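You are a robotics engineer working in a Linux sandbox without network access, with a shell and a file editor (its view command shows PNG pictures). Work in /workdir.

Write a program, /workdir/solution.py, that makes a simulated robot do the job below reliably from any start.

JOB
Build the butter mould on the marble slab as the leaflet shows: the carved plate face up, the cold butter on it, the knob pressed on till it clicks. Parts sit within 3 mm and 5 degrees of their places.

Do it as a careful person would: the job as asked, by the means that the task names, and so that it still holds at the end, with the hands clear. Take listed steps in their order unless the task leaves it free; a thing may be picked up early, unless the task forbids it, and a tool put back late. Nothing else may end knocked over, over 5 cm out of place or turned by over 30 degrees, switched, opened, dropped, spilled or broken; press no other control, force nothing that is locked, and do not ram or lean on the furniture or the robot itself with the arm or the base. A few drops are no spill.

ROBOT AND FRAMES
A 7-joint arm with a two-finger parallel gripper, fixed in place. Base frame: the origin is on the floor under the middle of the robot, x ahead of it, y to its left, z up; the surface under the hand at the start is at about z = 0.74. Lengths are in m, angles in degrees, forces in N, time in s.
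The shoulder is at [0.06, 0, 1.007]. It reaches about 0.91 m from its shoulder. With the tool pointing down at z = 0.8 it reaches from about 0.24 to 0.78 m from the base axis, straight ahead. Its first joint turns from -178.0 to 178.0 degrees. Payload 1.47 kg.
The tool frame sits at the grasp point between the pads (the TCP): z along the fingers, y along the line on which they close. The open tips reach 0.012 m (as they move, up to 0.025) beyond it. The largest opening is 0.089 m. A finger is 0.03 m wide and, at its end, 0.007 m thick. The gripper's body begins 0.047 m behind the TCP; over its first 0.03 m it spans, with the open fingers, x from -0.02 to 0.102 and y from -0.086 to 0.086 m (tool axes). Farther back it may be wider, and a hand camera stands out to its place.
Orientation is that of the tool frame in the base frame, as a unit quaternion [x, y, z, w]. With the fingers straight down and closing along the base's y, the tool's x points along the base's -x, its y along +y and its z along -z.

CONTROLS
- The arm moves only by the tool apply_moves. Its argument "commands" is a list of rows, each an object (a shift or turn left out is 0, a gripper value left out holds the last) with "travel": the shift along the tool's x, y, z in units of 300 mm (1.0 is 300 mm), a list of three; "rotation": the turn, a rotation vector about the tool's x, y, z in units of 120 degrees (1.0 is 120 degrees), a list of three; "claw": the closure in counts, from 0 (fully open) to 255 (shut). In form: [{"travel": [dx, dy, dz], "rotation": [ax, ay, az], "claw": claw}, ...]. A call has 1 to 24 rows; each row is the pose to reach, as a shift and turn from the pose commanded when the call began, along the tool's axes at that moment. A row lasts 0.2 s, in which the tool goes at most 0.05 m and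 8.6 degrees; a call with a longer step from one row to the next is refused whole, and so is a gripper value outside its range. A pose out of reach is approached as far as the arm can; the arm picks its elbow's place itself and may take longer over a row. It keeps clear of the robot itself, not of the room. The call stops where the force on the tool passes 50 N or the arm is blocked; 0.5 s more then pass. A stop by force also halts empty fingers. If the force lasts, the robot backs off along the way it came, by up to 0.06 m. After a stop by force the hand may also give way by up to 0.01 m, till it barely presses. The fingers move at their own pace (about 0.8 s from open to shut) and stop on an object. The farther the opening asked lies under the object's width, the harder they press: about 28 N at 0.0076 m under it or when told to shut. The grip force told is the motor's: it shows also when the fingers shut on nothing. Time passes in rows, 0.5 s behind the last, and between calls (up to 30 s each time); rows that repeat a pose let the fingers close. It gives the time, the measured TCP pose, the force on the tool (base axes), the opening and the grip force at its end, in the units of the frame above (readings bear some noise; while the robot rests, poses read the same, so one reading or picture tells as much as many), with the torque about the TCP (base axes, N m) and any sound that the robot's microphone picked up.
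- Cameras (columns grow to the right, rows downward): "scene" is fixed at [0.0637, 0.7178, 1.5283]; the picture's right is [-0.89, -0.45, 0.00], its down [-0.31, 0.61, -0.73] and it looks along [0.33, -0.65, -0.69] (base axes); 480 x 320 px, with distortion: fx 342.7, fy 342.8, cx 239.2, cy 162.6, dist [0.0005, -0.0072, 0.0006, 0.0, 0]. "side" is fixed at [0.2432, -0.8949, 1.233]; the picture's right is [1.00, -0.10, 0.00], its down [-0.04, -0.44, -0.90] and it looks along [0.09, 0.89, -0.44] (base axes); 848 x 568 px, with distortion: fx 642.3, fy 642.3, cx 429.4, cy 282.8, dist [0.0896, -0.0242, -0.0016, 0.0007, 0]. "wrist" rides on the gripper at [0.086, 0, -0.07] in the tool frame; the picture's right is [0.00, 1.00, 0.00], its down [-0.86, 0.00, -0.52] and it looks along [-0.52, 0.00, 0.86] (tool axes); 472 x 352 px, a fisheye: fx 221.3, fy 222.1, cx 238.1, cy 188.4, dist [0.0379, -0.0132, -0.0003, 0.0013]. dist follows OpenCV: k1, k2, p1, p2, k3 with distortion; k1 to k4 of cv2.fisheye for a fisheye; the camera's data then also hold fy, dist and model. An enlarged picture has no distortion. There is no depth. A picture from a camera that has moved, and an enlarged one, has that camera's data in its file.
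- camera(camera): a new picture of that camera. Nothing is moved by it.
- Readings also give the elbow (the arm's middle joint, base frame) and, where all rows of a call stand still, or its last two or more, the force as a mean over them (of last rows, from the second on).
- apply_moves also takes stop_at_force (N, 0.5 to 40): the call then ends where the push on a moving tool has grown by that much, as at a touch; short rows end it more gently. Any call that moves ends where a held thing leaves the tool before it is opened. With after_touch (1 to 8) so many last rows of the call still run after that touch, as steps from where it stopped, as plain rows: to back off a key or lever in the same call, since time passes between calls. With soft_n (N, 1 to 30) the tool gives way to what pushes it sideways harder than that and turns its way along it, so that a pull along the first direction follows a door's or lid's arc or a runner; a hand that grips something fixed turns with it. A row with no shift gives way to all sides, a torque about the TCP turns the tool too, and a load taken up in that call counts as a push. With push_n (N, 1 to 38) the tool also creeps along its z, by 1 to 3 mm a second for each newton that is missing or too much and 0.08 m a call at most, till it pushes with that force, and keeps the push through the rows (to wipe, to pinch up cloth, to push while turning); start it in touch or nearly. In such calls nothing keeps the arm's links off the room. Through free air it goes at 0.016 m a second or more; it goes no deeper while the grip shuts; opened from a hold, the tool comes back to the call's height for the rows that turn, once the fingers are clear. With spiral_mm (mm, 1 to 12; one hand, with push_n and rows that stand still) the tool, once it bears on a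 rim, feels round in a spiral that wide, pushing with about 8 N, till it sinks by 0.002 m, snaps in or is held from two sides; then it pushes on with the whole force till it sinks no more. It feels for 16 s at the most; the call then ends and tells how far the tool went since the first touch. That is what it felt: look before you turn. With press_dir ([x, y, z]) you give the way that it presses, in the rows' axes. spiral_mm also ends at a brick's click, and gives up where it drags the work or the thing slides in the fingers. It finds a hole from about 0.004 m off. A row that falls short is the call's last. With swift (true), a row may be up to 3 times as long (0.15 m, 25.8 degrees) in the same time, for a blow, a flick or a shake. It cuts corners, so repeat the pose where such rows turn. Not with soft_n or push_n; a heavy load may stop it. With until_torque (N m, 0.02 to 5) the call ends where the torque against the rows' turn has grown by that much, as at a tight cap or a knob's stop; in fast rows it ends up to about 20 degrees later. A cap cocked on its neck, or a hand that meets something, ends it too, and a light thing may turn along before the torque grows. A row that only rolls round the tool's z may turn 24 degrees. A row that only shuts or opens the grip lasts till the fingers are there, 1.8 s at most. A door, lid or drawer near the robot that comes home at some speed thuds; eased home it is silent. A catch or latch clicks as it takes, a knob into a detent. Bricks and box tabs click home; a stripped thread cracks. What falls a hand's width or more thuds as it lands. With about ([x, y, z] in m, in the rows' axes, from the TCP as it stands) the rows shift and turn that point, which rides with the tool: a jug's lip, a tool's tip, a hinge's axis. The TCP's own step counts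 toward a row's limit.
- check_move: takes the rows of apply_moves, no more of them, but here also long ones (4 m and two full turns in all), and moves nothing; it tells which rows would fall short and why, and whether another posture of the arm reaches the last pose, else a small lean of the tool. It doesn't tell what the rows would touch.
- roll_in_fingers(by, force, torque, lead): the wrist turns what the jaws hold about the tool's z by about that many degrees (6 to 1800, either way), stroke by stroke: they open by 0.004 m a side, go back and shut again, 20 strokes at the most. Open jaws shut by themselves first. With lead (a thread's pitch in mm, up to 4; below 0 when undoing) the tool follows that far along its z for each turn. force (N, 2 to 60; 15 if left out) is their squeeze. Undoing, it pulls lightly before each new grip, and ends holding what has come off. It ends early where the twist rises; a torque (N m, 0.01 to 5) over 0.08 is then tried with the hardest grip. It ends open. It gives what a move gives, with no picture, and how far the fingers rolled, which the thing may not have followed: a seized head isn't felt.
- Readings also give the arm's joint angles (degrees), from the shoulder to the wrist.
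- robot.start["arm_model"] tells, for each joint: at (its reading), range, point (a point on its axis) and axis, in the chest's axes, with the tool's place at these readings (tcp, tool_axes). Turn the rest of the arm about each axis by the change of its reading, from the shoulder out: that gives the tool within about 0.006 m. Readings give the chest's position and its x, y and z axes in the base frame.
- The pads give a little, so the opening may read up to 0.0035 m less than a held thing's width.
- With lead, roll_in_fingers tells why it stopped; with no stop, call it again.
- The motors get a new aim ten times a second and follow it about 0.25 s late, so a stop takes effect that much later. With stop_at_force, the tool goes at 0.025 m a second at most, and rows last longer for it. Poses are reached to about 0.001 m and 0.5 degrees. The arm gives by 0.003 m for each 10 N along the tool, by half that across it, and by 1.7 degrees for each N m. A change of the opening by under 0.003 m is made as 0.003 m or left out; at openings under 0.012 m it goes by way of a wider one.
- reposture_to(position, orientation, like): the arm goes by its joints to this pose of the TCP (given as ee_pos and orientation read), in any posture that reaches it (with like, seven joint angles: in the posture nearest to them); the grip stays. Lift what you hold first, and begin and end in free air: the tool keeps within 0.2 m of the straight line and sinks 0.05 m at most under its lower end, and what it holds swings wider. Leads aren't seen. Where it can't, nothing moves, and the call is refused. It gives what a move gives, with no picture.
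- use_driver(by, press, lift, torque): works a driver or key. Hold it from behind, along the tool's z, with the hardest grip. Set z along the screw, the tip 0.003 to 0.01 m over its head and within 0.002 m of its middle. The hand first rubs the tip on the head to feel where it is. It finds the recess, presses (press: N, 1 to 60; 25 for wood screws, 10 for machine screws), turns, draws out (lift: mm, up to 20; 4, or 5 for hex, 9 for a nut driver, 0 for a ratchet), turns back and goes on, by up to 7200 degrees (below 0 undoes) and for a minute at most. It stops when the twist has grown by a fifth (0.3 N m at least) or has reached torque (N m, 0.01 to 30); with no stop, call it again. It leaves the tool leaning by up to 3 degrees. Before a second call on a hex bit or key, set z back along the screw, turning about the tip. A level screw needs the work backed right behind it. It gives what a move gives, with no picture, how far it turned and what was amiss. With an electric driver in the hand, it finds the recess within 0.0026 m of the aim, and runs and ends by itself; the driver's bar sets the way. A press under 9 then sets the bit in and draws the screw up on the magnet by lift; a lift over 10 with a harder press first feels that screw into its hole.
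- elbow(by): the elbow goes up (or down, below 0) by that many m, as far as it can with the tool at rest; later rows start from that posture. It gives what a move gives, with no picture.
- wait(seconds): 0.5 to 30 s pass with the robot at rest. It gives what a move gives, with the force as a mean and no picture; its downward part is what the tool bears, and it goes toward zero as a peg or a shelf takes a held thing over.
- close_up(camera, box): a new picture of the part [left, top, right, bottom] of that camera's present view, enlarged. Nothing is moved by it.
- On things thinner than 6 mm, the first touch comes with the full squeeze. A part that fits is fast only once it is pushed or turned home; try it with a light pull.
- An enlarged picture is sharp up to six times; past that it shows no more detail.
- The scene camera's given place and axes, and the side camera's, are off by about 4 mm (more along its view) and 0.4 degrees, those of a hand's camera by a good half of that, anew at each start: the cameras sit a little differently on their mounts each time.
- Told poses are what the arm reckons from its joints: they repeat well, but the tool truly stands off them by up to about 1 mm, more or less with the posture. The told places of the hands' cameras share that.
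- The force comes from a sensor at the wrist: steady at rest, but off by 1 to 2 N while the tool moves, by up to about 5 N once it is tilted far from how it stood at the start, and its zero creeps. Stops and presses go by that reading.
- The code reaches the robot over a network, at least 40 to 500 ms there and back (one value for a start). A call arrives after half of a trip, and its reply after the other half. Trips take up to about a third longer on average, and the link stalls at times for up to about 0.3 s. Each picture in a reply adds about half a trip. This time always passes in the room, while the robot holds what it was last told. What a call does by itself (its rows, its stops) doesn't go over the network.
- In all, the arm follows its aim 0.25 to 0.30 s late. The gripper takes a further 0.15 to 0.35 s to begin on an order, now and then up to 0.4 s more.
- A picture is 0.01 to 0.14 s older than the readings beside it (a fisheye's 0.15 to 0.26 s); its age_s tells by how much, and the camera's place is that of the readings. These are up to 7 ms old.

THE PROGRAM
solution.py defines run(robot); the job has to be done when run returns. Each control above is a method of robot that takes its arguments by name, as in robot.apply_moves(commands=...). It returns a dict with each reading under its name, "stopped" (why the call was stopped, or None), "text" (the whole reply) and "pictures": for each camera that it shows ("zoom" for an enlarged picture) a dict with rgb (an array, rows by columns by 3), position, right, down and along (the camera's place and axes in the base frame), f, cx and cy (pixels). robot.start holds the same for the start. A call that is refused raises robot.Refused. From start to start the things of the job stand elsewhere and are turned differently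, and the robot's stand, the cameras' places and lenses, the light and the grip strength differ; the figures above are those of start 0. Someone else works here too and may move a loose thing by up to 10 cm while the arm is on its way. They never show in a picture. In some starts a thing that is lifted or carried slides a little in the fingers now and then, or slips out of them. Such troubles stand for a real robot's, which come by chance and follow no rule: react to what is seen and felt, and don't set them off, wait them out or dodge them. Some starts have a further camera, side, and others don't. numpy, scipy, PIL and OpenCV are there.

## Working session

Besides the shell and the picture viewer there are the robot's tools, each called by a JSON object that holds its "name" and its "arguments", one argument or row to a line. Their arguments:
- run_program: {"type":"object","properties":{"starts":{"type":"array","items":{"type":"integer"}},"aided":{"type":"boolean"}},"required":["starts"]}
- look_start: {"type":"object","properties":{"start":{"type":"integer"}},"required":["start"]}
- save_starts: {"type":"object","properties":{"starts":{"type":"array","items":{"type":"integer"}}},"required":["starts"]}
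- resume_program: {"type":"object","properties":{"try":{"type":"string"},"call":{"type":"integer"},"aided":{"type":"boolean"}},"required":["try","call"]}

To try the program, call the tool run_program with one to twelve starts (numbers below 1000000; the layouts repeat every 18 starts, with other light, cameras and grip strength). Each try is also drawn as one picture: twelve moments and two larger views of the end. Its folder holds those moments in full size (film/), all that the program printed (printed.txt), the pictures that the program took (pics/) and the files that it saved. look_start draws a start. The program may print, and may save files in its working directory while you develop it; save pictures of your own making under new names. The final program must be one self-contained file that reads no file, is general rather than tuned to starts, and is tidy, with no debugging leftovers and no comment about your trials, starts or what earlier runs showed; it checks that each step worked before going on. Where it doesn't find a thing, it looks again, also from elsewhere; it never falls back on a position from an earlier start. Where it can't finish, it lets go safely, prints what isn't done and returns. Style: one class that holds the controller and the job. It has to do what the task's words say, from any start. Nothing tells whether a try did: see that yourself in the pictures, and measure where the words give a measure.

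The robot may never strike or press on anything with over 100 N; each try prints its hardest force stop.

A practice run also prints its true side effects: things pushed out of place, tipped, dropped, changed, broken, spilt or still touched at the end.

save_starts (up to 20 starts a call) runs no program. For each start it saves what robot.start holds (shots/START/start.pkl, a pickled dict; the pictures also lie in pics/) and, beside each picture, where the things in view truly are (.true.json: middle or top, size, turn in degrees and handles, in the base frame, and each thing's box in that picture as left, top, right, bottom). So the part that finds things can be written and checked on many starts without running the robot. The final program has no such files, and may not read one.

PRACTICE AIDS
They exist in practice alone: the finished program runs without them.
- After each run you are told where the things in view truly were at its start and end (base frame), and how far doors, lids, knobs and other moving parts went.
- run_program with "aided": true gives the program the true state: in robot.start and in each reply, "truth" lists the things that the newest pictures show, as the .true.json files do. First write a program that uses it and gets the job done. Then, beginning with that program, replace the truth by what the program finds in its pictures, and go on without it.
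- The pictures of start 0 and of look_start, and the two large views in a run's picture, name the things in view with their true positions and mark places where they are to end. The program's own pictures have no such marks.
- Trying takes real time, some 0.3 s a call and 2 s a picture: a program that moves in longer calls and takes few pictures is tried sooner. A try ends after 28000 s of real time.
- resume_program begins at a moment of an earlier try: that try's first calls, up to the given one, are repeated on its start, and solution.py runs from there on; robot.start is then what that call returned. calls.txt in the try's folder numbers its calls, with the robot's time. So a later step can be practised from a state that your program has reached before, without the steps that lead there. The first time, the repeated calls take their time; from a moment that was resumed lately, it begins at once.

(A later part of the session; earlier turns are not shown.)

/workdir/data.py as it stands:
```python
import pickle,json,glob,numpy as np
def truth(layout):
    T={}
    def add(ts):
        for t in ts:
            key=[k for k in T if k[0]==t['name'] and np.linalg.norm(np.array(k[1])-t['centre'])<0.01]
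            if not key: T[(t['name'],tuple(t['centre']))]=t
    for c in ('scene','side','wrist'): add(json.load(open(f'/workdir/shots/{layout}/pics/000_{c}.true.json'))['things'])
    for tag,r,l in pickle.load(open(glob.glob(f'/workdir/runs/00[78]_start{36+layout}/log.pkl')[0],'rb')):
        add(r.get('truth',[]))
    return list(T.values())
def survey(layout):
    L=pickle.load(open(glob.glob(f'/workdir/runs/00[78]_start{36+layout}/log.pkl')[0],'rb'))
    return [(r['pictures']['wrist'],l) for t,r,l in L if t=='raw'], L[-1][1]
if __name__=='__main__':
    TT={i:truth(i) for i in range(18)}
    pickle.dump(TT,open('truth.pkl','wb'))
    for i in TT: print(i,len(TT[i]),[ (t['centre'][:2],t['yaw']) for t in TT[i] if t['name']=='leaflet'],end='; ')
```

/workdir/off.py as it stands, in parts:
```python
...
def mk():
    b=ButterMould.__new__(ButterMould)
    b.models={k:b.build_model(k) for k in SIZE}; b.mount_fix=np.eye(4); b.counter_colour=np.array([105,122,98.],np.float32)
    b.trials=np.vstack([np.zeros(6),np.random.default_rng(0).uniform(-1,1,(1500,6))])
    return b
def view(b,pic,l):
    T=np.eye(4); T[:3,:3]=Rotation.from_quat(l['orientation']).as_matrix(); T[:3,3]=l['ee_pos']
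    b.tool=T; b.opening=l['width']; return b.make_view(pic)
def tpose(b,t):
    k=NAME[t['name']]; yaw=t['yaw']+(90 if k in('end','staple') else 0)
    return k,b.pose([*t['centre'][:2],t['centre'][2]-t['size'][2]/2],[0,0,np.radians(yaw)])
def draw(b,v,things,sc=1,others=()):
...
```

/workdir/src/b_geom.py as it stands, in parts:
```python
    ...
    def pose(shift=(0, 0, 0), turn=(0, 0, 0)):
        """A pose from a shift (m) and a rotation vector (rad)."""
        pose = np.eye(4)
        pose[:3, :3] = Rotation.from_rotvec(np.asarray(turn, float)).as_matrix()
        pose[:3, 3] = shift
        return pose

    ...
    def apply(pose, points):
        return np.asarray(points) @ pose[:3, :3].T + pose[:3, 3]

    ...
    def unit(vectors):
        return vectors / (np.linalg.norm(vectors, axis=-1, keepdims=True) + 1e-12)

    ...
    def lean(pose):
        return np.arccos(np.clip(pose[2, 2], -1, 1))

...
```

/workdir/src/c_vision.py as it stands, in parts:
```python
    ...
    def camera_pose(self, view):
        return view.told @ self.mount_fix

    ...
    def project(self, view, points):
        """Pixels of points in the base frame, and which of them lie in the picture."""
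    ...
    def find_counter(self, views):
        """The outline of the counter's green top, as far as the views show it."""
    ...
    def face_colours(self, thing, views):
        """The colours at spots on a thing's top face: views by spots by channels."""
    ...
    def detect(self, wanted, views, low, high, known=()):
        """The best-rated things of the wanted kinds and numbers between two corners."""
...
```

View /workdir/start0/pics/000_scene.png

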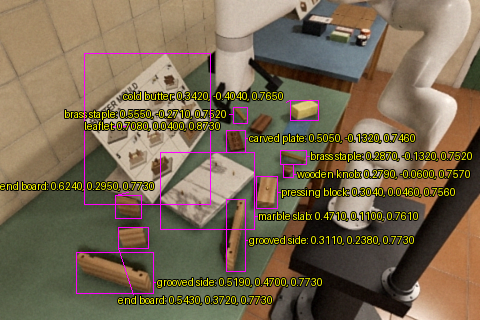

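```bash
cd /workdir; cat solution.py | tail -40; ls runs | head -50; python3 -c "
import pickle
T=pickle.load(open('truth.pkl','rb'))
for t in T[0]: print(t)
"
```

```text
        ax.append(R@a); pt.append(R@p+t)
        Q=Rot.from_rotvec(a/np.linalg.norm(a)*d).as_matrix()
        t=R@(p-Q@p)+t; R=R@Q
    return R@m['tcp']+t, R@np.array(m['tool_axes']).T, np.array(ax), np.array(pt)
def ik(m,chest,p,R):
    p=np.array(p)-chest
    az=np.degrees(np.arctan2(p[1],p[0]-0.06)); yaw=np.degrees(np.arctan2(R[1,1],R[0,1]))+90
    q=np.array([az,10,0,110,0,60,(az-yaw+180)%360-180.])
    free=[0,1,3,4,5,6]
    for _ in range(60):
        x,Q,ax,pt=fk(m,q)
        e=np.r_[p-x,0.2*Rot.from_matrix(R@Q.T).as_rotvec()]
        if np.linalg.norm(e)<2e-4: return q
        J=np.c_[np.cross(ax,x-pt),0.2*ax].T[:,free]
        d=np.degrees(J.T@np.linalg.solve(J@J.T+1e-4*np.eye(6),e))
        q[free]+=d*min(1,20/np.abs(d).max())
    return None
def run(robot):
    b=Base(robot); b.setup()
    T=robot.start['truth']; m=robot.start['arm_model']; chest=np.array(robot.start['chest position'])
    try:
        az0=float(np.median([np.degrees(np.arctan2(t["centre"][1],t["centre"][0]-.06)) for t in T if t["name"]=="marble slab"])); az0=45 if az0>35 else 0
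        b.goto([b.p[0],b.p[1],1.08])
        first=True
        for r,azs in ((0.57,(-57,-38,-19,0,19,38,57)),(0.32,(56,28,0,-28,-56))):
            for az in azs:
                az+=az0
                R=down(az+90,12); cam=np.array([0.06+r*np.cos(np.radians(az)),r*np.sin(np.radians(az)),1.15])
                p=cam-R@b.cp
                q=ik(m,chest,p,R)
                if first:
                    pass
                    b.note('rep',robot.reposture_to(position=list(p),orientation=list(Rot.from_matrix(R).as_quat()),like=list(q))); first=False

                else: b.goto(p,R)
                b.note('raw',robot.camera(camera='wrist'))
        b.brief(); pass
        b.log.append(('start',robot.start,None))
    finally:
        b.save()
002_start0
003_start0
004_start18
005_start0
006_start19
007_start36
007_start37
007_start38
007_start39
007_start40
007_start41
008_start42
008_start43
008_start44
008_start45
008_start46
008_start47
008_start48
008_start49
008_start50
008_start51
008_start52
008_start53
{'name': 'marble slab', 'centre': [0.471, 0.11, 0.761], 'size': [0.26, 0.16, 0.042], 'yaw': 80.0, 'tilt': 0, 'foot_top_z': [0.74, 0.782], 'box': [160, 152, 254, 229]}
{'name': 'grooved side', 'centre': [0.311, 0.238, 0.773], 'size': [0.182, 0.018, 0.066], 'yaw': 108.0, 'tilt': 0, 'foot_top_z': [0.74, 0.806], 'box': [226, 199, 245, 271]}
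{'name': 'end board', 'centre': [0.624, 0.295, 0.773], 'size': [0.014, 0.06, 0.066], 'yaw': -79.0, 'tilt': 0, 'foot_top_z': [0.74, 0.806], 'box': [115, 195, 141, 218]}
{'name': 'brass staple', 'centre': [0.555, -0.271, 0.752], 'size': [0.014, 0.088, 0.025], 'yaw': -127.0, 'tilt': 0, 'foot_top_z': [0.74, 0.765], 'box': [233, 107, 247, 123]}
{'name': 'grooved side', 'centre': [0.519, 0.47, 0.773], 'size': [0.182, 0.018, 0.066], 'yaw': 9.0, 'tilt': 0, 'foot_top_z': [0.74, 0.806], 'box': [76, 252, 153, 293]}
{'name': 'end board', 'centre': [0.543, 0.372, 0.773], 'size': [0.014, 0.06, 0.066], 'yaw': -54.0, 'tilt': 0, 'foot_top_z': [0.74, 0.806], 'box': [118, 227, 148, 248]}
{'name': 'brass staple', 'centre': [0.287, -0.132, 0.752], 'size': [0.014, 0.088, 0.025], 'yaw': -89.0, 'tilt': 0, 'foot_top_z': [0.74, 0.765], 'box': [280, 150, 306, 164]}
{'name': 'carved plate', 'centre': [0.505, -0.132, 0.746], 'size': [0.102, 0.05, 0.012], 'yaw': 128.0, 'tilt': 0, 'foot_top_z': [0.74, 0.752], 'box': [226, 130, 245, 152]}
{'name': 'cold butter', 'centre': [0.342, -0.404, 0.765], 'size': [0.099, 0.047, 0.042], 'yaw': 58.0, 'tilt': 5, 'foot_top_z': [0.74, 0.791], 'box': [290, 100, 318, 120]}
{'name': 'pressing block', 'centre': [0.304, 0.046, 0.756], 'size': [0.102, 0.05, 0.033], 'yaw': -73.0, 'tilt': 0, 'foot_top_z': [0.74, 0.773], 'box': [256, 176, 277, 208]}
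{'name': 'wooden knob', 'centre': [0.279, -0.06, 0.757], 'size': [0.034, 0.034, 0.034], 'yaw': -127.0, 'tilt': 0, 'foot_top_z': [0.74, 0.774], 'box': [283, 164, 293, 177]}
{'name': 'leaflet', 'centre': [0.708, 0.04, 0.873], 'size': [0.42, 0.193, 0.265], 'yaw': -84.0, 'tilt': 0, 'foot_top_z': [0.74, 1.005], 'box': [84, 53, 210, 204]}
{'name': 'staple rest', 'centre': [0.46, -0.26, 0.751], 'size': [0.1, 0.048, 0.022], 'yaw': -90.0, 'tilt': 0, 'foot_top_z': [0.74, 0.762]}
{'name': 'butter tile', 'centre': [0.335, -0.319, 0.743], 'size': [0.13, 0.08, 0.006], 'yaw': -86.0, 'tilt': 0, 'foot_top_z': [0.74, 0.746]}
```

```bash
cd /workdir; cat > t6.py <<'E'
from off import *
import data,sys,time
TT=pickle.load(open('truth.pkl','rb'))
tiles=[]
for i in map(int,sys.argv[1:]):
    b=mk(); V,_=data.survey(i); views=[view(b,p,l) for p,l in V]
    b.counter=b.find_counter(views); lo,hi=b.counter.min(0),b.counter.max(0); F=b.detect({'slab':1,'leaflet':1},views,lo,hi)
    sl=[f for f in F if f.kind=='slab'][0]
    for _ in range(2): sl.pose=b.fit('slab',b.pose([*sl.pose[:2,3],.74],[0,0,b.yaw(sl.pose)]),views,(10,10,.3,.1,.1,3),fit_mount=True).pose
    F+=b.detect(LOOSE,views,lo,hi,F)
    tr=[t['centre'] for t in TT[i] if 'brass' in t['name']]
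    for f in b.all_fits:
        if f.kind=='staple':
            d=min(np.linalg.norm(f.pose[:2,3]-c[:2]) for c in tr)
            print(i,f.pose[:3,3].round(3),'d',round(d,3),'lean',round(np.degrees(b.lean(f.pose)),1),'rating',round(f.rating,2),'sup',round(f.support,2),f.samples,np.nanmedian(b.face_colours(f,views),axis=(0,1)).round(2))
            if d>0.02 and f.rating>0.5:
                best=max(views,key=lambda v:b.unit(b.apply(np.linalg.inv(b.camera_pose(v)),f.pose[:3,3]))[2])
                im=draw(b,best,[f],3); u=b.project(best,f.pose[None,:3,3])[0][0]*3
                tiles.append(cv2.getRectSubPix(im,(300,300),tuple(map(float,u))))
cv2.imwrite('v/a.png',np.hstack(tiles))
E
OMP_NUM_THREADS=1 python3 t6.py 2 7 10 11 14
```

```text
2 [ 0.651 -0.346  0.74 ] d 0.003 lean 1.4 rating 0.83 sup 0.83 448 [ 0.45  0.53 -0.13]
2 [ 0.549 -0.229  0.74 ] d 0.002 lean 1.4 rating 0.82 sup 0.82 645 [ 0.43  0.49 -0.15]
2 [0.952 0.18  0.74 ] d 0.572 lean 0.0 rating 0.0 sup 0.0 0 [ 0.18 -0.14  0.46]
2 [ 0.859 -0.228  0.74 ] d 0.237 lean 0.6 rating 0.88 sup 0.88 43 [ 0.17 -0.14  0.49]
7 [ 0.512 -0.277  0.745] d 0.003 lean 8.1 rating 0.84 sup 0.84 618 [ 0.43  0.53 -0.13]
7 [ 0.267 -0.19   0.74 ] d 0.002 lean 2.0 rating 0.89 sup 0.89 1270 [0.27 0.29 0.22]
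7 [0.361 0.838 0.741] d 1.031 lean 0.6 rating 0.35 sup 0.37 116 [ 0.55  0.23 -0.26]
7 [0.88  0.236 0.74 ] d 0.632 lean 0.0 rating 0.0 sup 0.0 0 [ 0.16 -0.14  0.47]
10 [ 0.666 -0.36   0.74 ] d 0.002 lean 3.6 rating 0.83 sup 0.83 456 [ 0.42  0.48 -0.17]
10 [ 0.556 -0.531  0.74 ] d 0.003 lean 4.1 rating 0.84 sup 0.84 573 [ 0.4   0.46 -0.11]
10 [ 0.945 -0.266  0.74 ] d 0.295 lean 0.3 rating 0.82 sup 0.82 41 [ 0.18 -0.12  0.45]
10 [ 0.358 -0.77   0.74 ] d 0.308 lean 2.8 rating 0.23 sup 0.26 337 [0.37 0.12 0.02]
11 [ 0.332 -0.112  0.74 ] d 0.002 lean 2.1 rating 0.89 sup 0.89 1268 [0.32 0.32 0.35]
11 [ 0.807 -0.237  0.74 ] d 0.49 lean 0.8 rating 0.86 sup 0.86 76 [ 0.19 -0.12  0.53]
11 [ 0.303 -0.38   0.74 ] d 0.0 lean 4.2 rating 0.84 sup 0.84 769 [0.3  0.31 0.27]
11 [0.922 0.182 0.74 ] d 0.657 lean 0.0 rating 0.0 sup 0.0 0 [ 0.19 -0.11  0.52]
14 [ 0.572 -0.096  0.741] d 0.004 lean 0.9 rating 0.86 sup 0.86 780 [ 0.44  0.51 -0.08]
14 [ 0.297 -0.156  0.739] d 0.002 lean 0.8 rating 0.87 sup 0.87 1249 [0.37 0.39 0.16]
14 [0.916 0.257 0.74 ] d 0.496 lean 1.2 rating 0.52 sup 0.52 28 [ 0.2  -0.11  0.55]
14 [0.879 0.279 0.74 ] d 0.488 lean 0.8 rating 0.74 sup 0.74 59 [ 0.2  -0.11  0.55]
```

View /workdir/v/a.png

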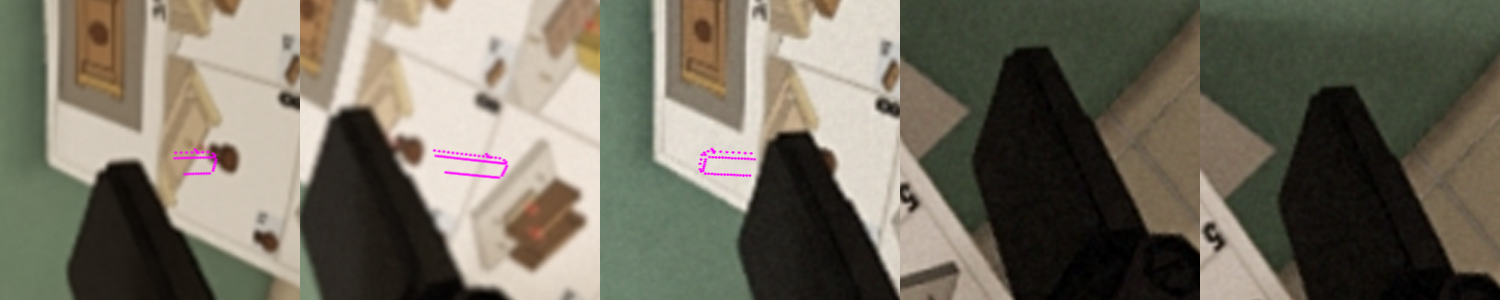

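```bash
cd /workdir; cat t4.py; df -h . | tail -1; ls runs/005_start0 runs/005_start0/pics | head -30; python3 -c "
import pickle,numpy as np
s=pickle.load(open('shots/0/start.pkl','rb'))
print(s['arm_model']); print({k:v for k,v in s['pictures']['wrist'].items() if k!='rgb'}); print(s.keys())
L=pickle.load(open('runs/005_start0/log.pkl','rb'))
print([t for t,r,l in L])
for t,r,l in L:
    if 'pictures' in r and r['pictures']:
        for k,p in r['pictures'].items(): print(k,{k:v for k,v in p.items() if k!='rgb'})
        break
for i in range(18):
    s=pickle.load(open(f'shots/{i}/start.pkl','rb')); print(i,s['ee_pos'],s['orientation'],s['joint angles'],list(s['pictures']))
"
```

```text
from off import *
import off
np.set_printoptions(precision=2,suppress=True,linewidth=150)
TT=pickle.load(open('truth.pkl','rb'))
L=pickle.load(open('runs/005_start0/log.pkl','rb'))
b=mk()
Z=[(t,view(b,list(r['pictures'].values())[0],l)) for t,r,l in L if r.get('pictures')]
T=[tpose(b,t) for t in TT[0]]
P=[p for k,p in T if k=='slab'][0]
V=[v for t,v in Z if t in('slab','pins')]
f=b.fit('slab',P,V,(10,10,.3,.1,.1,3),fit_mount=True)
for it in range(3):
    f=b.fit('slab',P@b.pose([*b.between(P,f.pose)[:2],0],[0,0,b.between(P,f.pose)[5]]),V,(10,10,.3,.1,.1,3),reach=.003,fit_mount=True)
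    print(f.support,b.between(P,f.pose)/np.repeat([MM,DEG],3),b.between(np.eye(4),b.mount_fix)/np.repeat([MM,DEG],3))
slab=f
rows=np.array(b.pin(0,0,24,18,3.0),float)
b.models['pin']=SimpleNamespace(points=rows[:, :3] * MM, tangents=rows[:, 3:6], first=rows[:, 6:9], second=rows[:, 9:12],radii=rows[:, 12] * MM, outline=rows[:, 13], crease=rows[:, 14],boxes=np.array([[[-1,-1,0],[1,1,40]]])*MM,size=np.array([6,6,42])*MM)
for a in(-78,78):
  for c in(-35,35):
    g=slab.pose@b.pose([a*MM,c*MM,0]); 
    print(a,c,[ (b.between(slab.pose,b.fit('pin',g,[v],(3,3,.01,.01,.01,.01),reach=.002).pose)[:2]/MM) for t,v in Z if t=='pins'], b.between(slab.pose,b.fit('pin',g,V,(3,3,3,.01,.01,.01),reach=.002).pose)[:3]/MM)
ims=[draw(b,V[1],[slab]),draw(b,V[2],[slab])]
for t,v in Z:
    if t in NAME:
        k=NAME[t]; ax=v.told[:3,3]
        P=min([p for kk,p in T if kk==k],key=lambda p:np.linalg.norm(p[:3,3]-ax))
        f=b.fit_loose(k,P,[v]); f=b.fit(k,f.pose,[v],(3,3,5,3,3,3),reach=.002)
        print(k,round(f.support,2),b.between(P,f.pose)/np.repeat([MM,DEG],3))
        if k in('knob','staple','butter'): ims.append(draw(b,v,[f]))
cv2.imwrite('v/a.png',np.vstack([np.hstack(ims[:4]),np.hstack(ims[4:8])]))
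/dev/vda        252G  1.8G   80G   3% /
runs/005_start0:
calls.txt
film
film.png
log.pkl
pics
printed.txt
solution.py

runs/005_start0/pics:
000_scene.json
000_scene.png
000_side.json
000_side.png
000_wrist.json
000_wrist.png
003_zoom.json
003_zoom.png
004_zoom.json
004_zoom.png
005_wrist.json
005_wrist.png
008_zoom.json
008_zoom.png
009_zoom.json
009_zoom.png
010_wrist.json
010_wrist.png
012_zoom.json
012_zoom.png
{'at': [69.46, -35.79, -34.23, 123.32, -19.17, 87.67, -138.58], 'range': [[-175.0, 175.0], [-116.0, 118.0], [-175.0, 175.0], [-3.0, 181.0], [-175.0, 175.0], [-95.0, 178.0], [-175.0, 175.0]], 'point': [[0.06, 0.0, 0.0], [0.06, 0.0, 0.0], [-0.0001, -0.1605, 0.2377], [0.0399, -0.1378, 0.2631], [0.3158, 0.0713, 0.3219], [0.3158, 0.0713, 0.3219], [0.3726, 0.1216, 0.2248]], 'axis': [[0.0, 0.0, 1.0], [-0.9364, 0.3508, 0.0], [-0.2051, -0.5476, 0.8112], [-0.6141, 0.7174, 0.329], [0.7495, 0.6607, -0.0417], [-0.6613, 0.7501, 0.001], [-0.0014, 0.0001, -1.0]], 'slides': [False, False, False, False, False, False, False], 'tcp': [0.3724, 0.1216, 0.075], 'tool_axes': [[-1.0, 0.0005, 0.0014], [0.0005, 1.0, 0.0001], [-0.0014, 0.0001, -1.0]]}
{'position': array([0.2868, 0.1229, 1.1526]), 'right': array([ 5.e-04,  1.e+00, -8.e-04]), 'down': array([ 0.8562, -0.    ,  0.5166]), 'along': array([ 0.5166, -0.0009, -0.8562]), 'f': 221.3, 'cx': 238.1, 'cy': 188.4, 'fy': 222.1, 'dist': array([ 0.0379, -0.0132, -0.0003,  0.0013]), 'model': 'fisheye', 'age_s': 0.235}
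dict_keys(['stopped', 'text', 't', 'ee_pos', 'orientation', 'contact_force', 'wrist_torque', 'width', 'finger_force', 'joint angles', 'elbow', 'chest position', 'chest axes', 'pictures', 'arm_model'])
['move', 'move', 'slab', 'pins', 'raw', 'move', 'slab', 'pins', 'raw', 'move', 'slab', 'pins', 'raw', 'move', 'slab', 'pins', 'raw', 'move', 'grooved side', 'move', 'grooved side', 'move', 'move', 'grooved side', 'move', 'grooved side', 'move', 'move', 'end board', 'move', 'end board', 'move', 'move', 'pressing block', 'move', 'pressing block', 'move', 'move', 'wooden knob', 'move', 'wooden knob', 'move', 'move', 'brass staple', 'move', 'brass staple', 'move', 'move', 'carved plate', 'move', 'carved plate', 'move', 'move', 'cold butter', 'move', 'cold butter', 'move']
zoom {'position': array([0.4801, 0.1655, 1.001 ]), 'right': array([ 9.857e-01, -1.683e-01,  3.000e-04]), 'down': array([-0.1437, -0.8411,  0.5215]), 'along': array([-0.0876, -0.5141, -0.8532]), 'f': 347.6, 'cx': 236.0, 'cy': 410.9, 'age_s': 0.239}
0 [0.3723, 0.1218, 1.0819] [0.0, 1.0, 0.0, -0.001] [69.5, -35.8, -34.2, 123.3, -19.2, 87.7, -138.6] ['scene', 'wrist', 'side']
1 [0.0427, 0.5167, 1.0496] [0.0, 1.0, 0.0, 0.0] [91.5, 7.4, 0.4, 94.4, -0.1, 78.2, -88.1] ['scene', 'wrist', 'side']
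2 [0.4603, 0.0482, 1.0099] [0.0, 1.0, 0.0, 0.0] [90.3, -45.0, -63.0, 121.8, -39.3, 84.3, -139.3] ['scene', 'wrist', 'side']
3 [0.3648, 0.285, 1.0841] [-0.001, 1.0, 0.0, 0.0] [41.5, -11.9, 1.4, 110.3, 0.3, 81.5, -137.2] ['scene', 'wrist', 'side']
4 [0.3935, -0.3598, 1.0056] [0.0, 1.0, 0.0, 0.0] [-46.3, 2.7, -0.9, 107.4, 0.0, 69.8, 132.8] ['scene', 'wrist', 'side']
5 [0.3141, -0.4072, 0.998] [-0.001, 1.0, 0.001, 0.0] [-56.7, 0.9, -1.3, 110.8, 0.0, 68.4, 121.9] ['scene', 'wrist', 'side']
6 [0.461, 0.0423, 1.0253] [0.0, 1.0, 0.0, 0.0] [89.6, -44.8, -61.8, 119.6, -38.4, 86.5, -140.4] ['scene', 'wrist', 'side']
7 [0.3802, 0.0942, 1.0814] [-0.002, 1.0, 0.0, 0.0] [65.1, -36.5, -34.4, 123.8, -19.6, 87.7, -143.1] ['scene', 'wrist', 'side']
8 [0.4614, -0.0352, 0.9876] [-0.001, 1.0, 0.0, 0.0] [81.4, 61.8, -115.6, 122.8, 52.8, 93.8, 130.7] ['scene', 'wrist', 'side']
9 [0.4248, 0.2382, 1.0814] [0.0, 1.0, 0.0, 0.0] [38.1, -8.4, -4.6, 107.2, -0.7, 81.2, -146.3] ['scene', 'wrist', 'side']
10 [0.3879, -0.2394, 1.0686] [-0.001, 1.0, 0.0, 0.0] [-38.8, -14.2, 2.3, 115.1, 0.5, 79.1, 143.2] ['scene', 'wrist', 'side']
11 [0.4354, 0.0872, 1.0593] [0.0, 1.0, 0.0, 0.0] [87.5, -39.5, -54.2, 118.3, -31.1, 87.8, -138.1] ['scene', 'wrist', 'side']
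12 [0.456, 0.0965, 0.9975] [-0.001, 1.0, 0.0, 0.0] [92.5, -37.6, -63.7, 123.3, -34.0, 77.9, -137.6] ['scene', 'wrist', 'side']
13 [0.4566, 0.0264, 1.0674] [0.0, 1.0, 0.0, 0.0] [83.5, -40.1, -57.2, 114.6, -32.8, 89.9, -146.4] ['scene', 'wrist', 'side']
14 [0.4582, 0.0646, 1.0283] [0.0, 1.0, -0.001, 0.0] [91.9, -43.3, -61.4, 119.3, -37.3, 86.1, -138.2] ['scene', 'wrist', 'side']
15 [0.3628, 0.1478, 1.0522] [0.0, 1.0, -0.001, 0.0] [64.7, -33.0, -29.4, 128.6, -15.8, 81.3, -138.1] ['scene', 'wrist', 'side']
16 [0.3761, -0.273, 1.0837] [0.0, 1.0, 0.0, 0.0] [-35.6, -11.9, -4.6, 110.3, -0.9, 81.5, 140.0] ['scene', 'wrist', 'side']
17 [0.442, 0.1325, 0.9953] [0.0, 1.0, 0.0, 0.0] [94.9, -35.5, -62.2, 124.5, -31.9, 76.3, -133.7] ['scene', 'wrist', 'side']
```

```bash
cd /workdir; cat > t7.py <<'E'
from off import *
import data,sys,time
TT=pickle.load(open('truth.pkl','rb'))
tiles=[]
for i in range(18):
    b=mk(); V,_=data.survey(i); views=[view(b,p,l) for p,l in V]
    full=b.find_counter(views)
    s=pickle.load(open(f'shots/{i}/start.pkl','rb'))
    sv=[view(b,p,s) for p in s['pictures'].values()]
    try: part=b.find_counter(sv)
    except Exception as e: part=full[:1]
    im=np.full((260,260,3),255,np.uint8); px=lambda p:np.int32(np.c_[130-np.atleast_2d(p)[:,1]*125,190-np.atleast_2d(p)[:,0]*125-0])
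    cv2.polylines(im,[px(full)],True,(0,160,0),1); cv2.polylines(im,[px(part)],True,(255,0,0),1)
    cv2.circle(im,tuple(px([0.06,0])[0].tolist()),3,(0,0,0),-1); cv2.circle(im,tuple(px([0.06,0])[0].tolist()),90,(180,180,180),1)
    for t in TT[i]:
        k,P=tpose(b,t); c=b.apply(P,np.array([(-1,-1,0),(1,-1,0),(1,1,0),(-1,1,0)])*b.models[k].size/2)
        cv2.polylines(im,[px(c)],True,(0,0,200),1)
    cv2.putText(im,str(i),(5,250),0,.6,(0,0,0))
    tiles.append(im)
cv2.imwrite('v/a.png',np.vstack([np.hstack(tiles[k:k+6]) for k in (0,6,12)]))
E
OMP_NUM_THREADS=1 python3 t7.py
```

```text
(no output)
```

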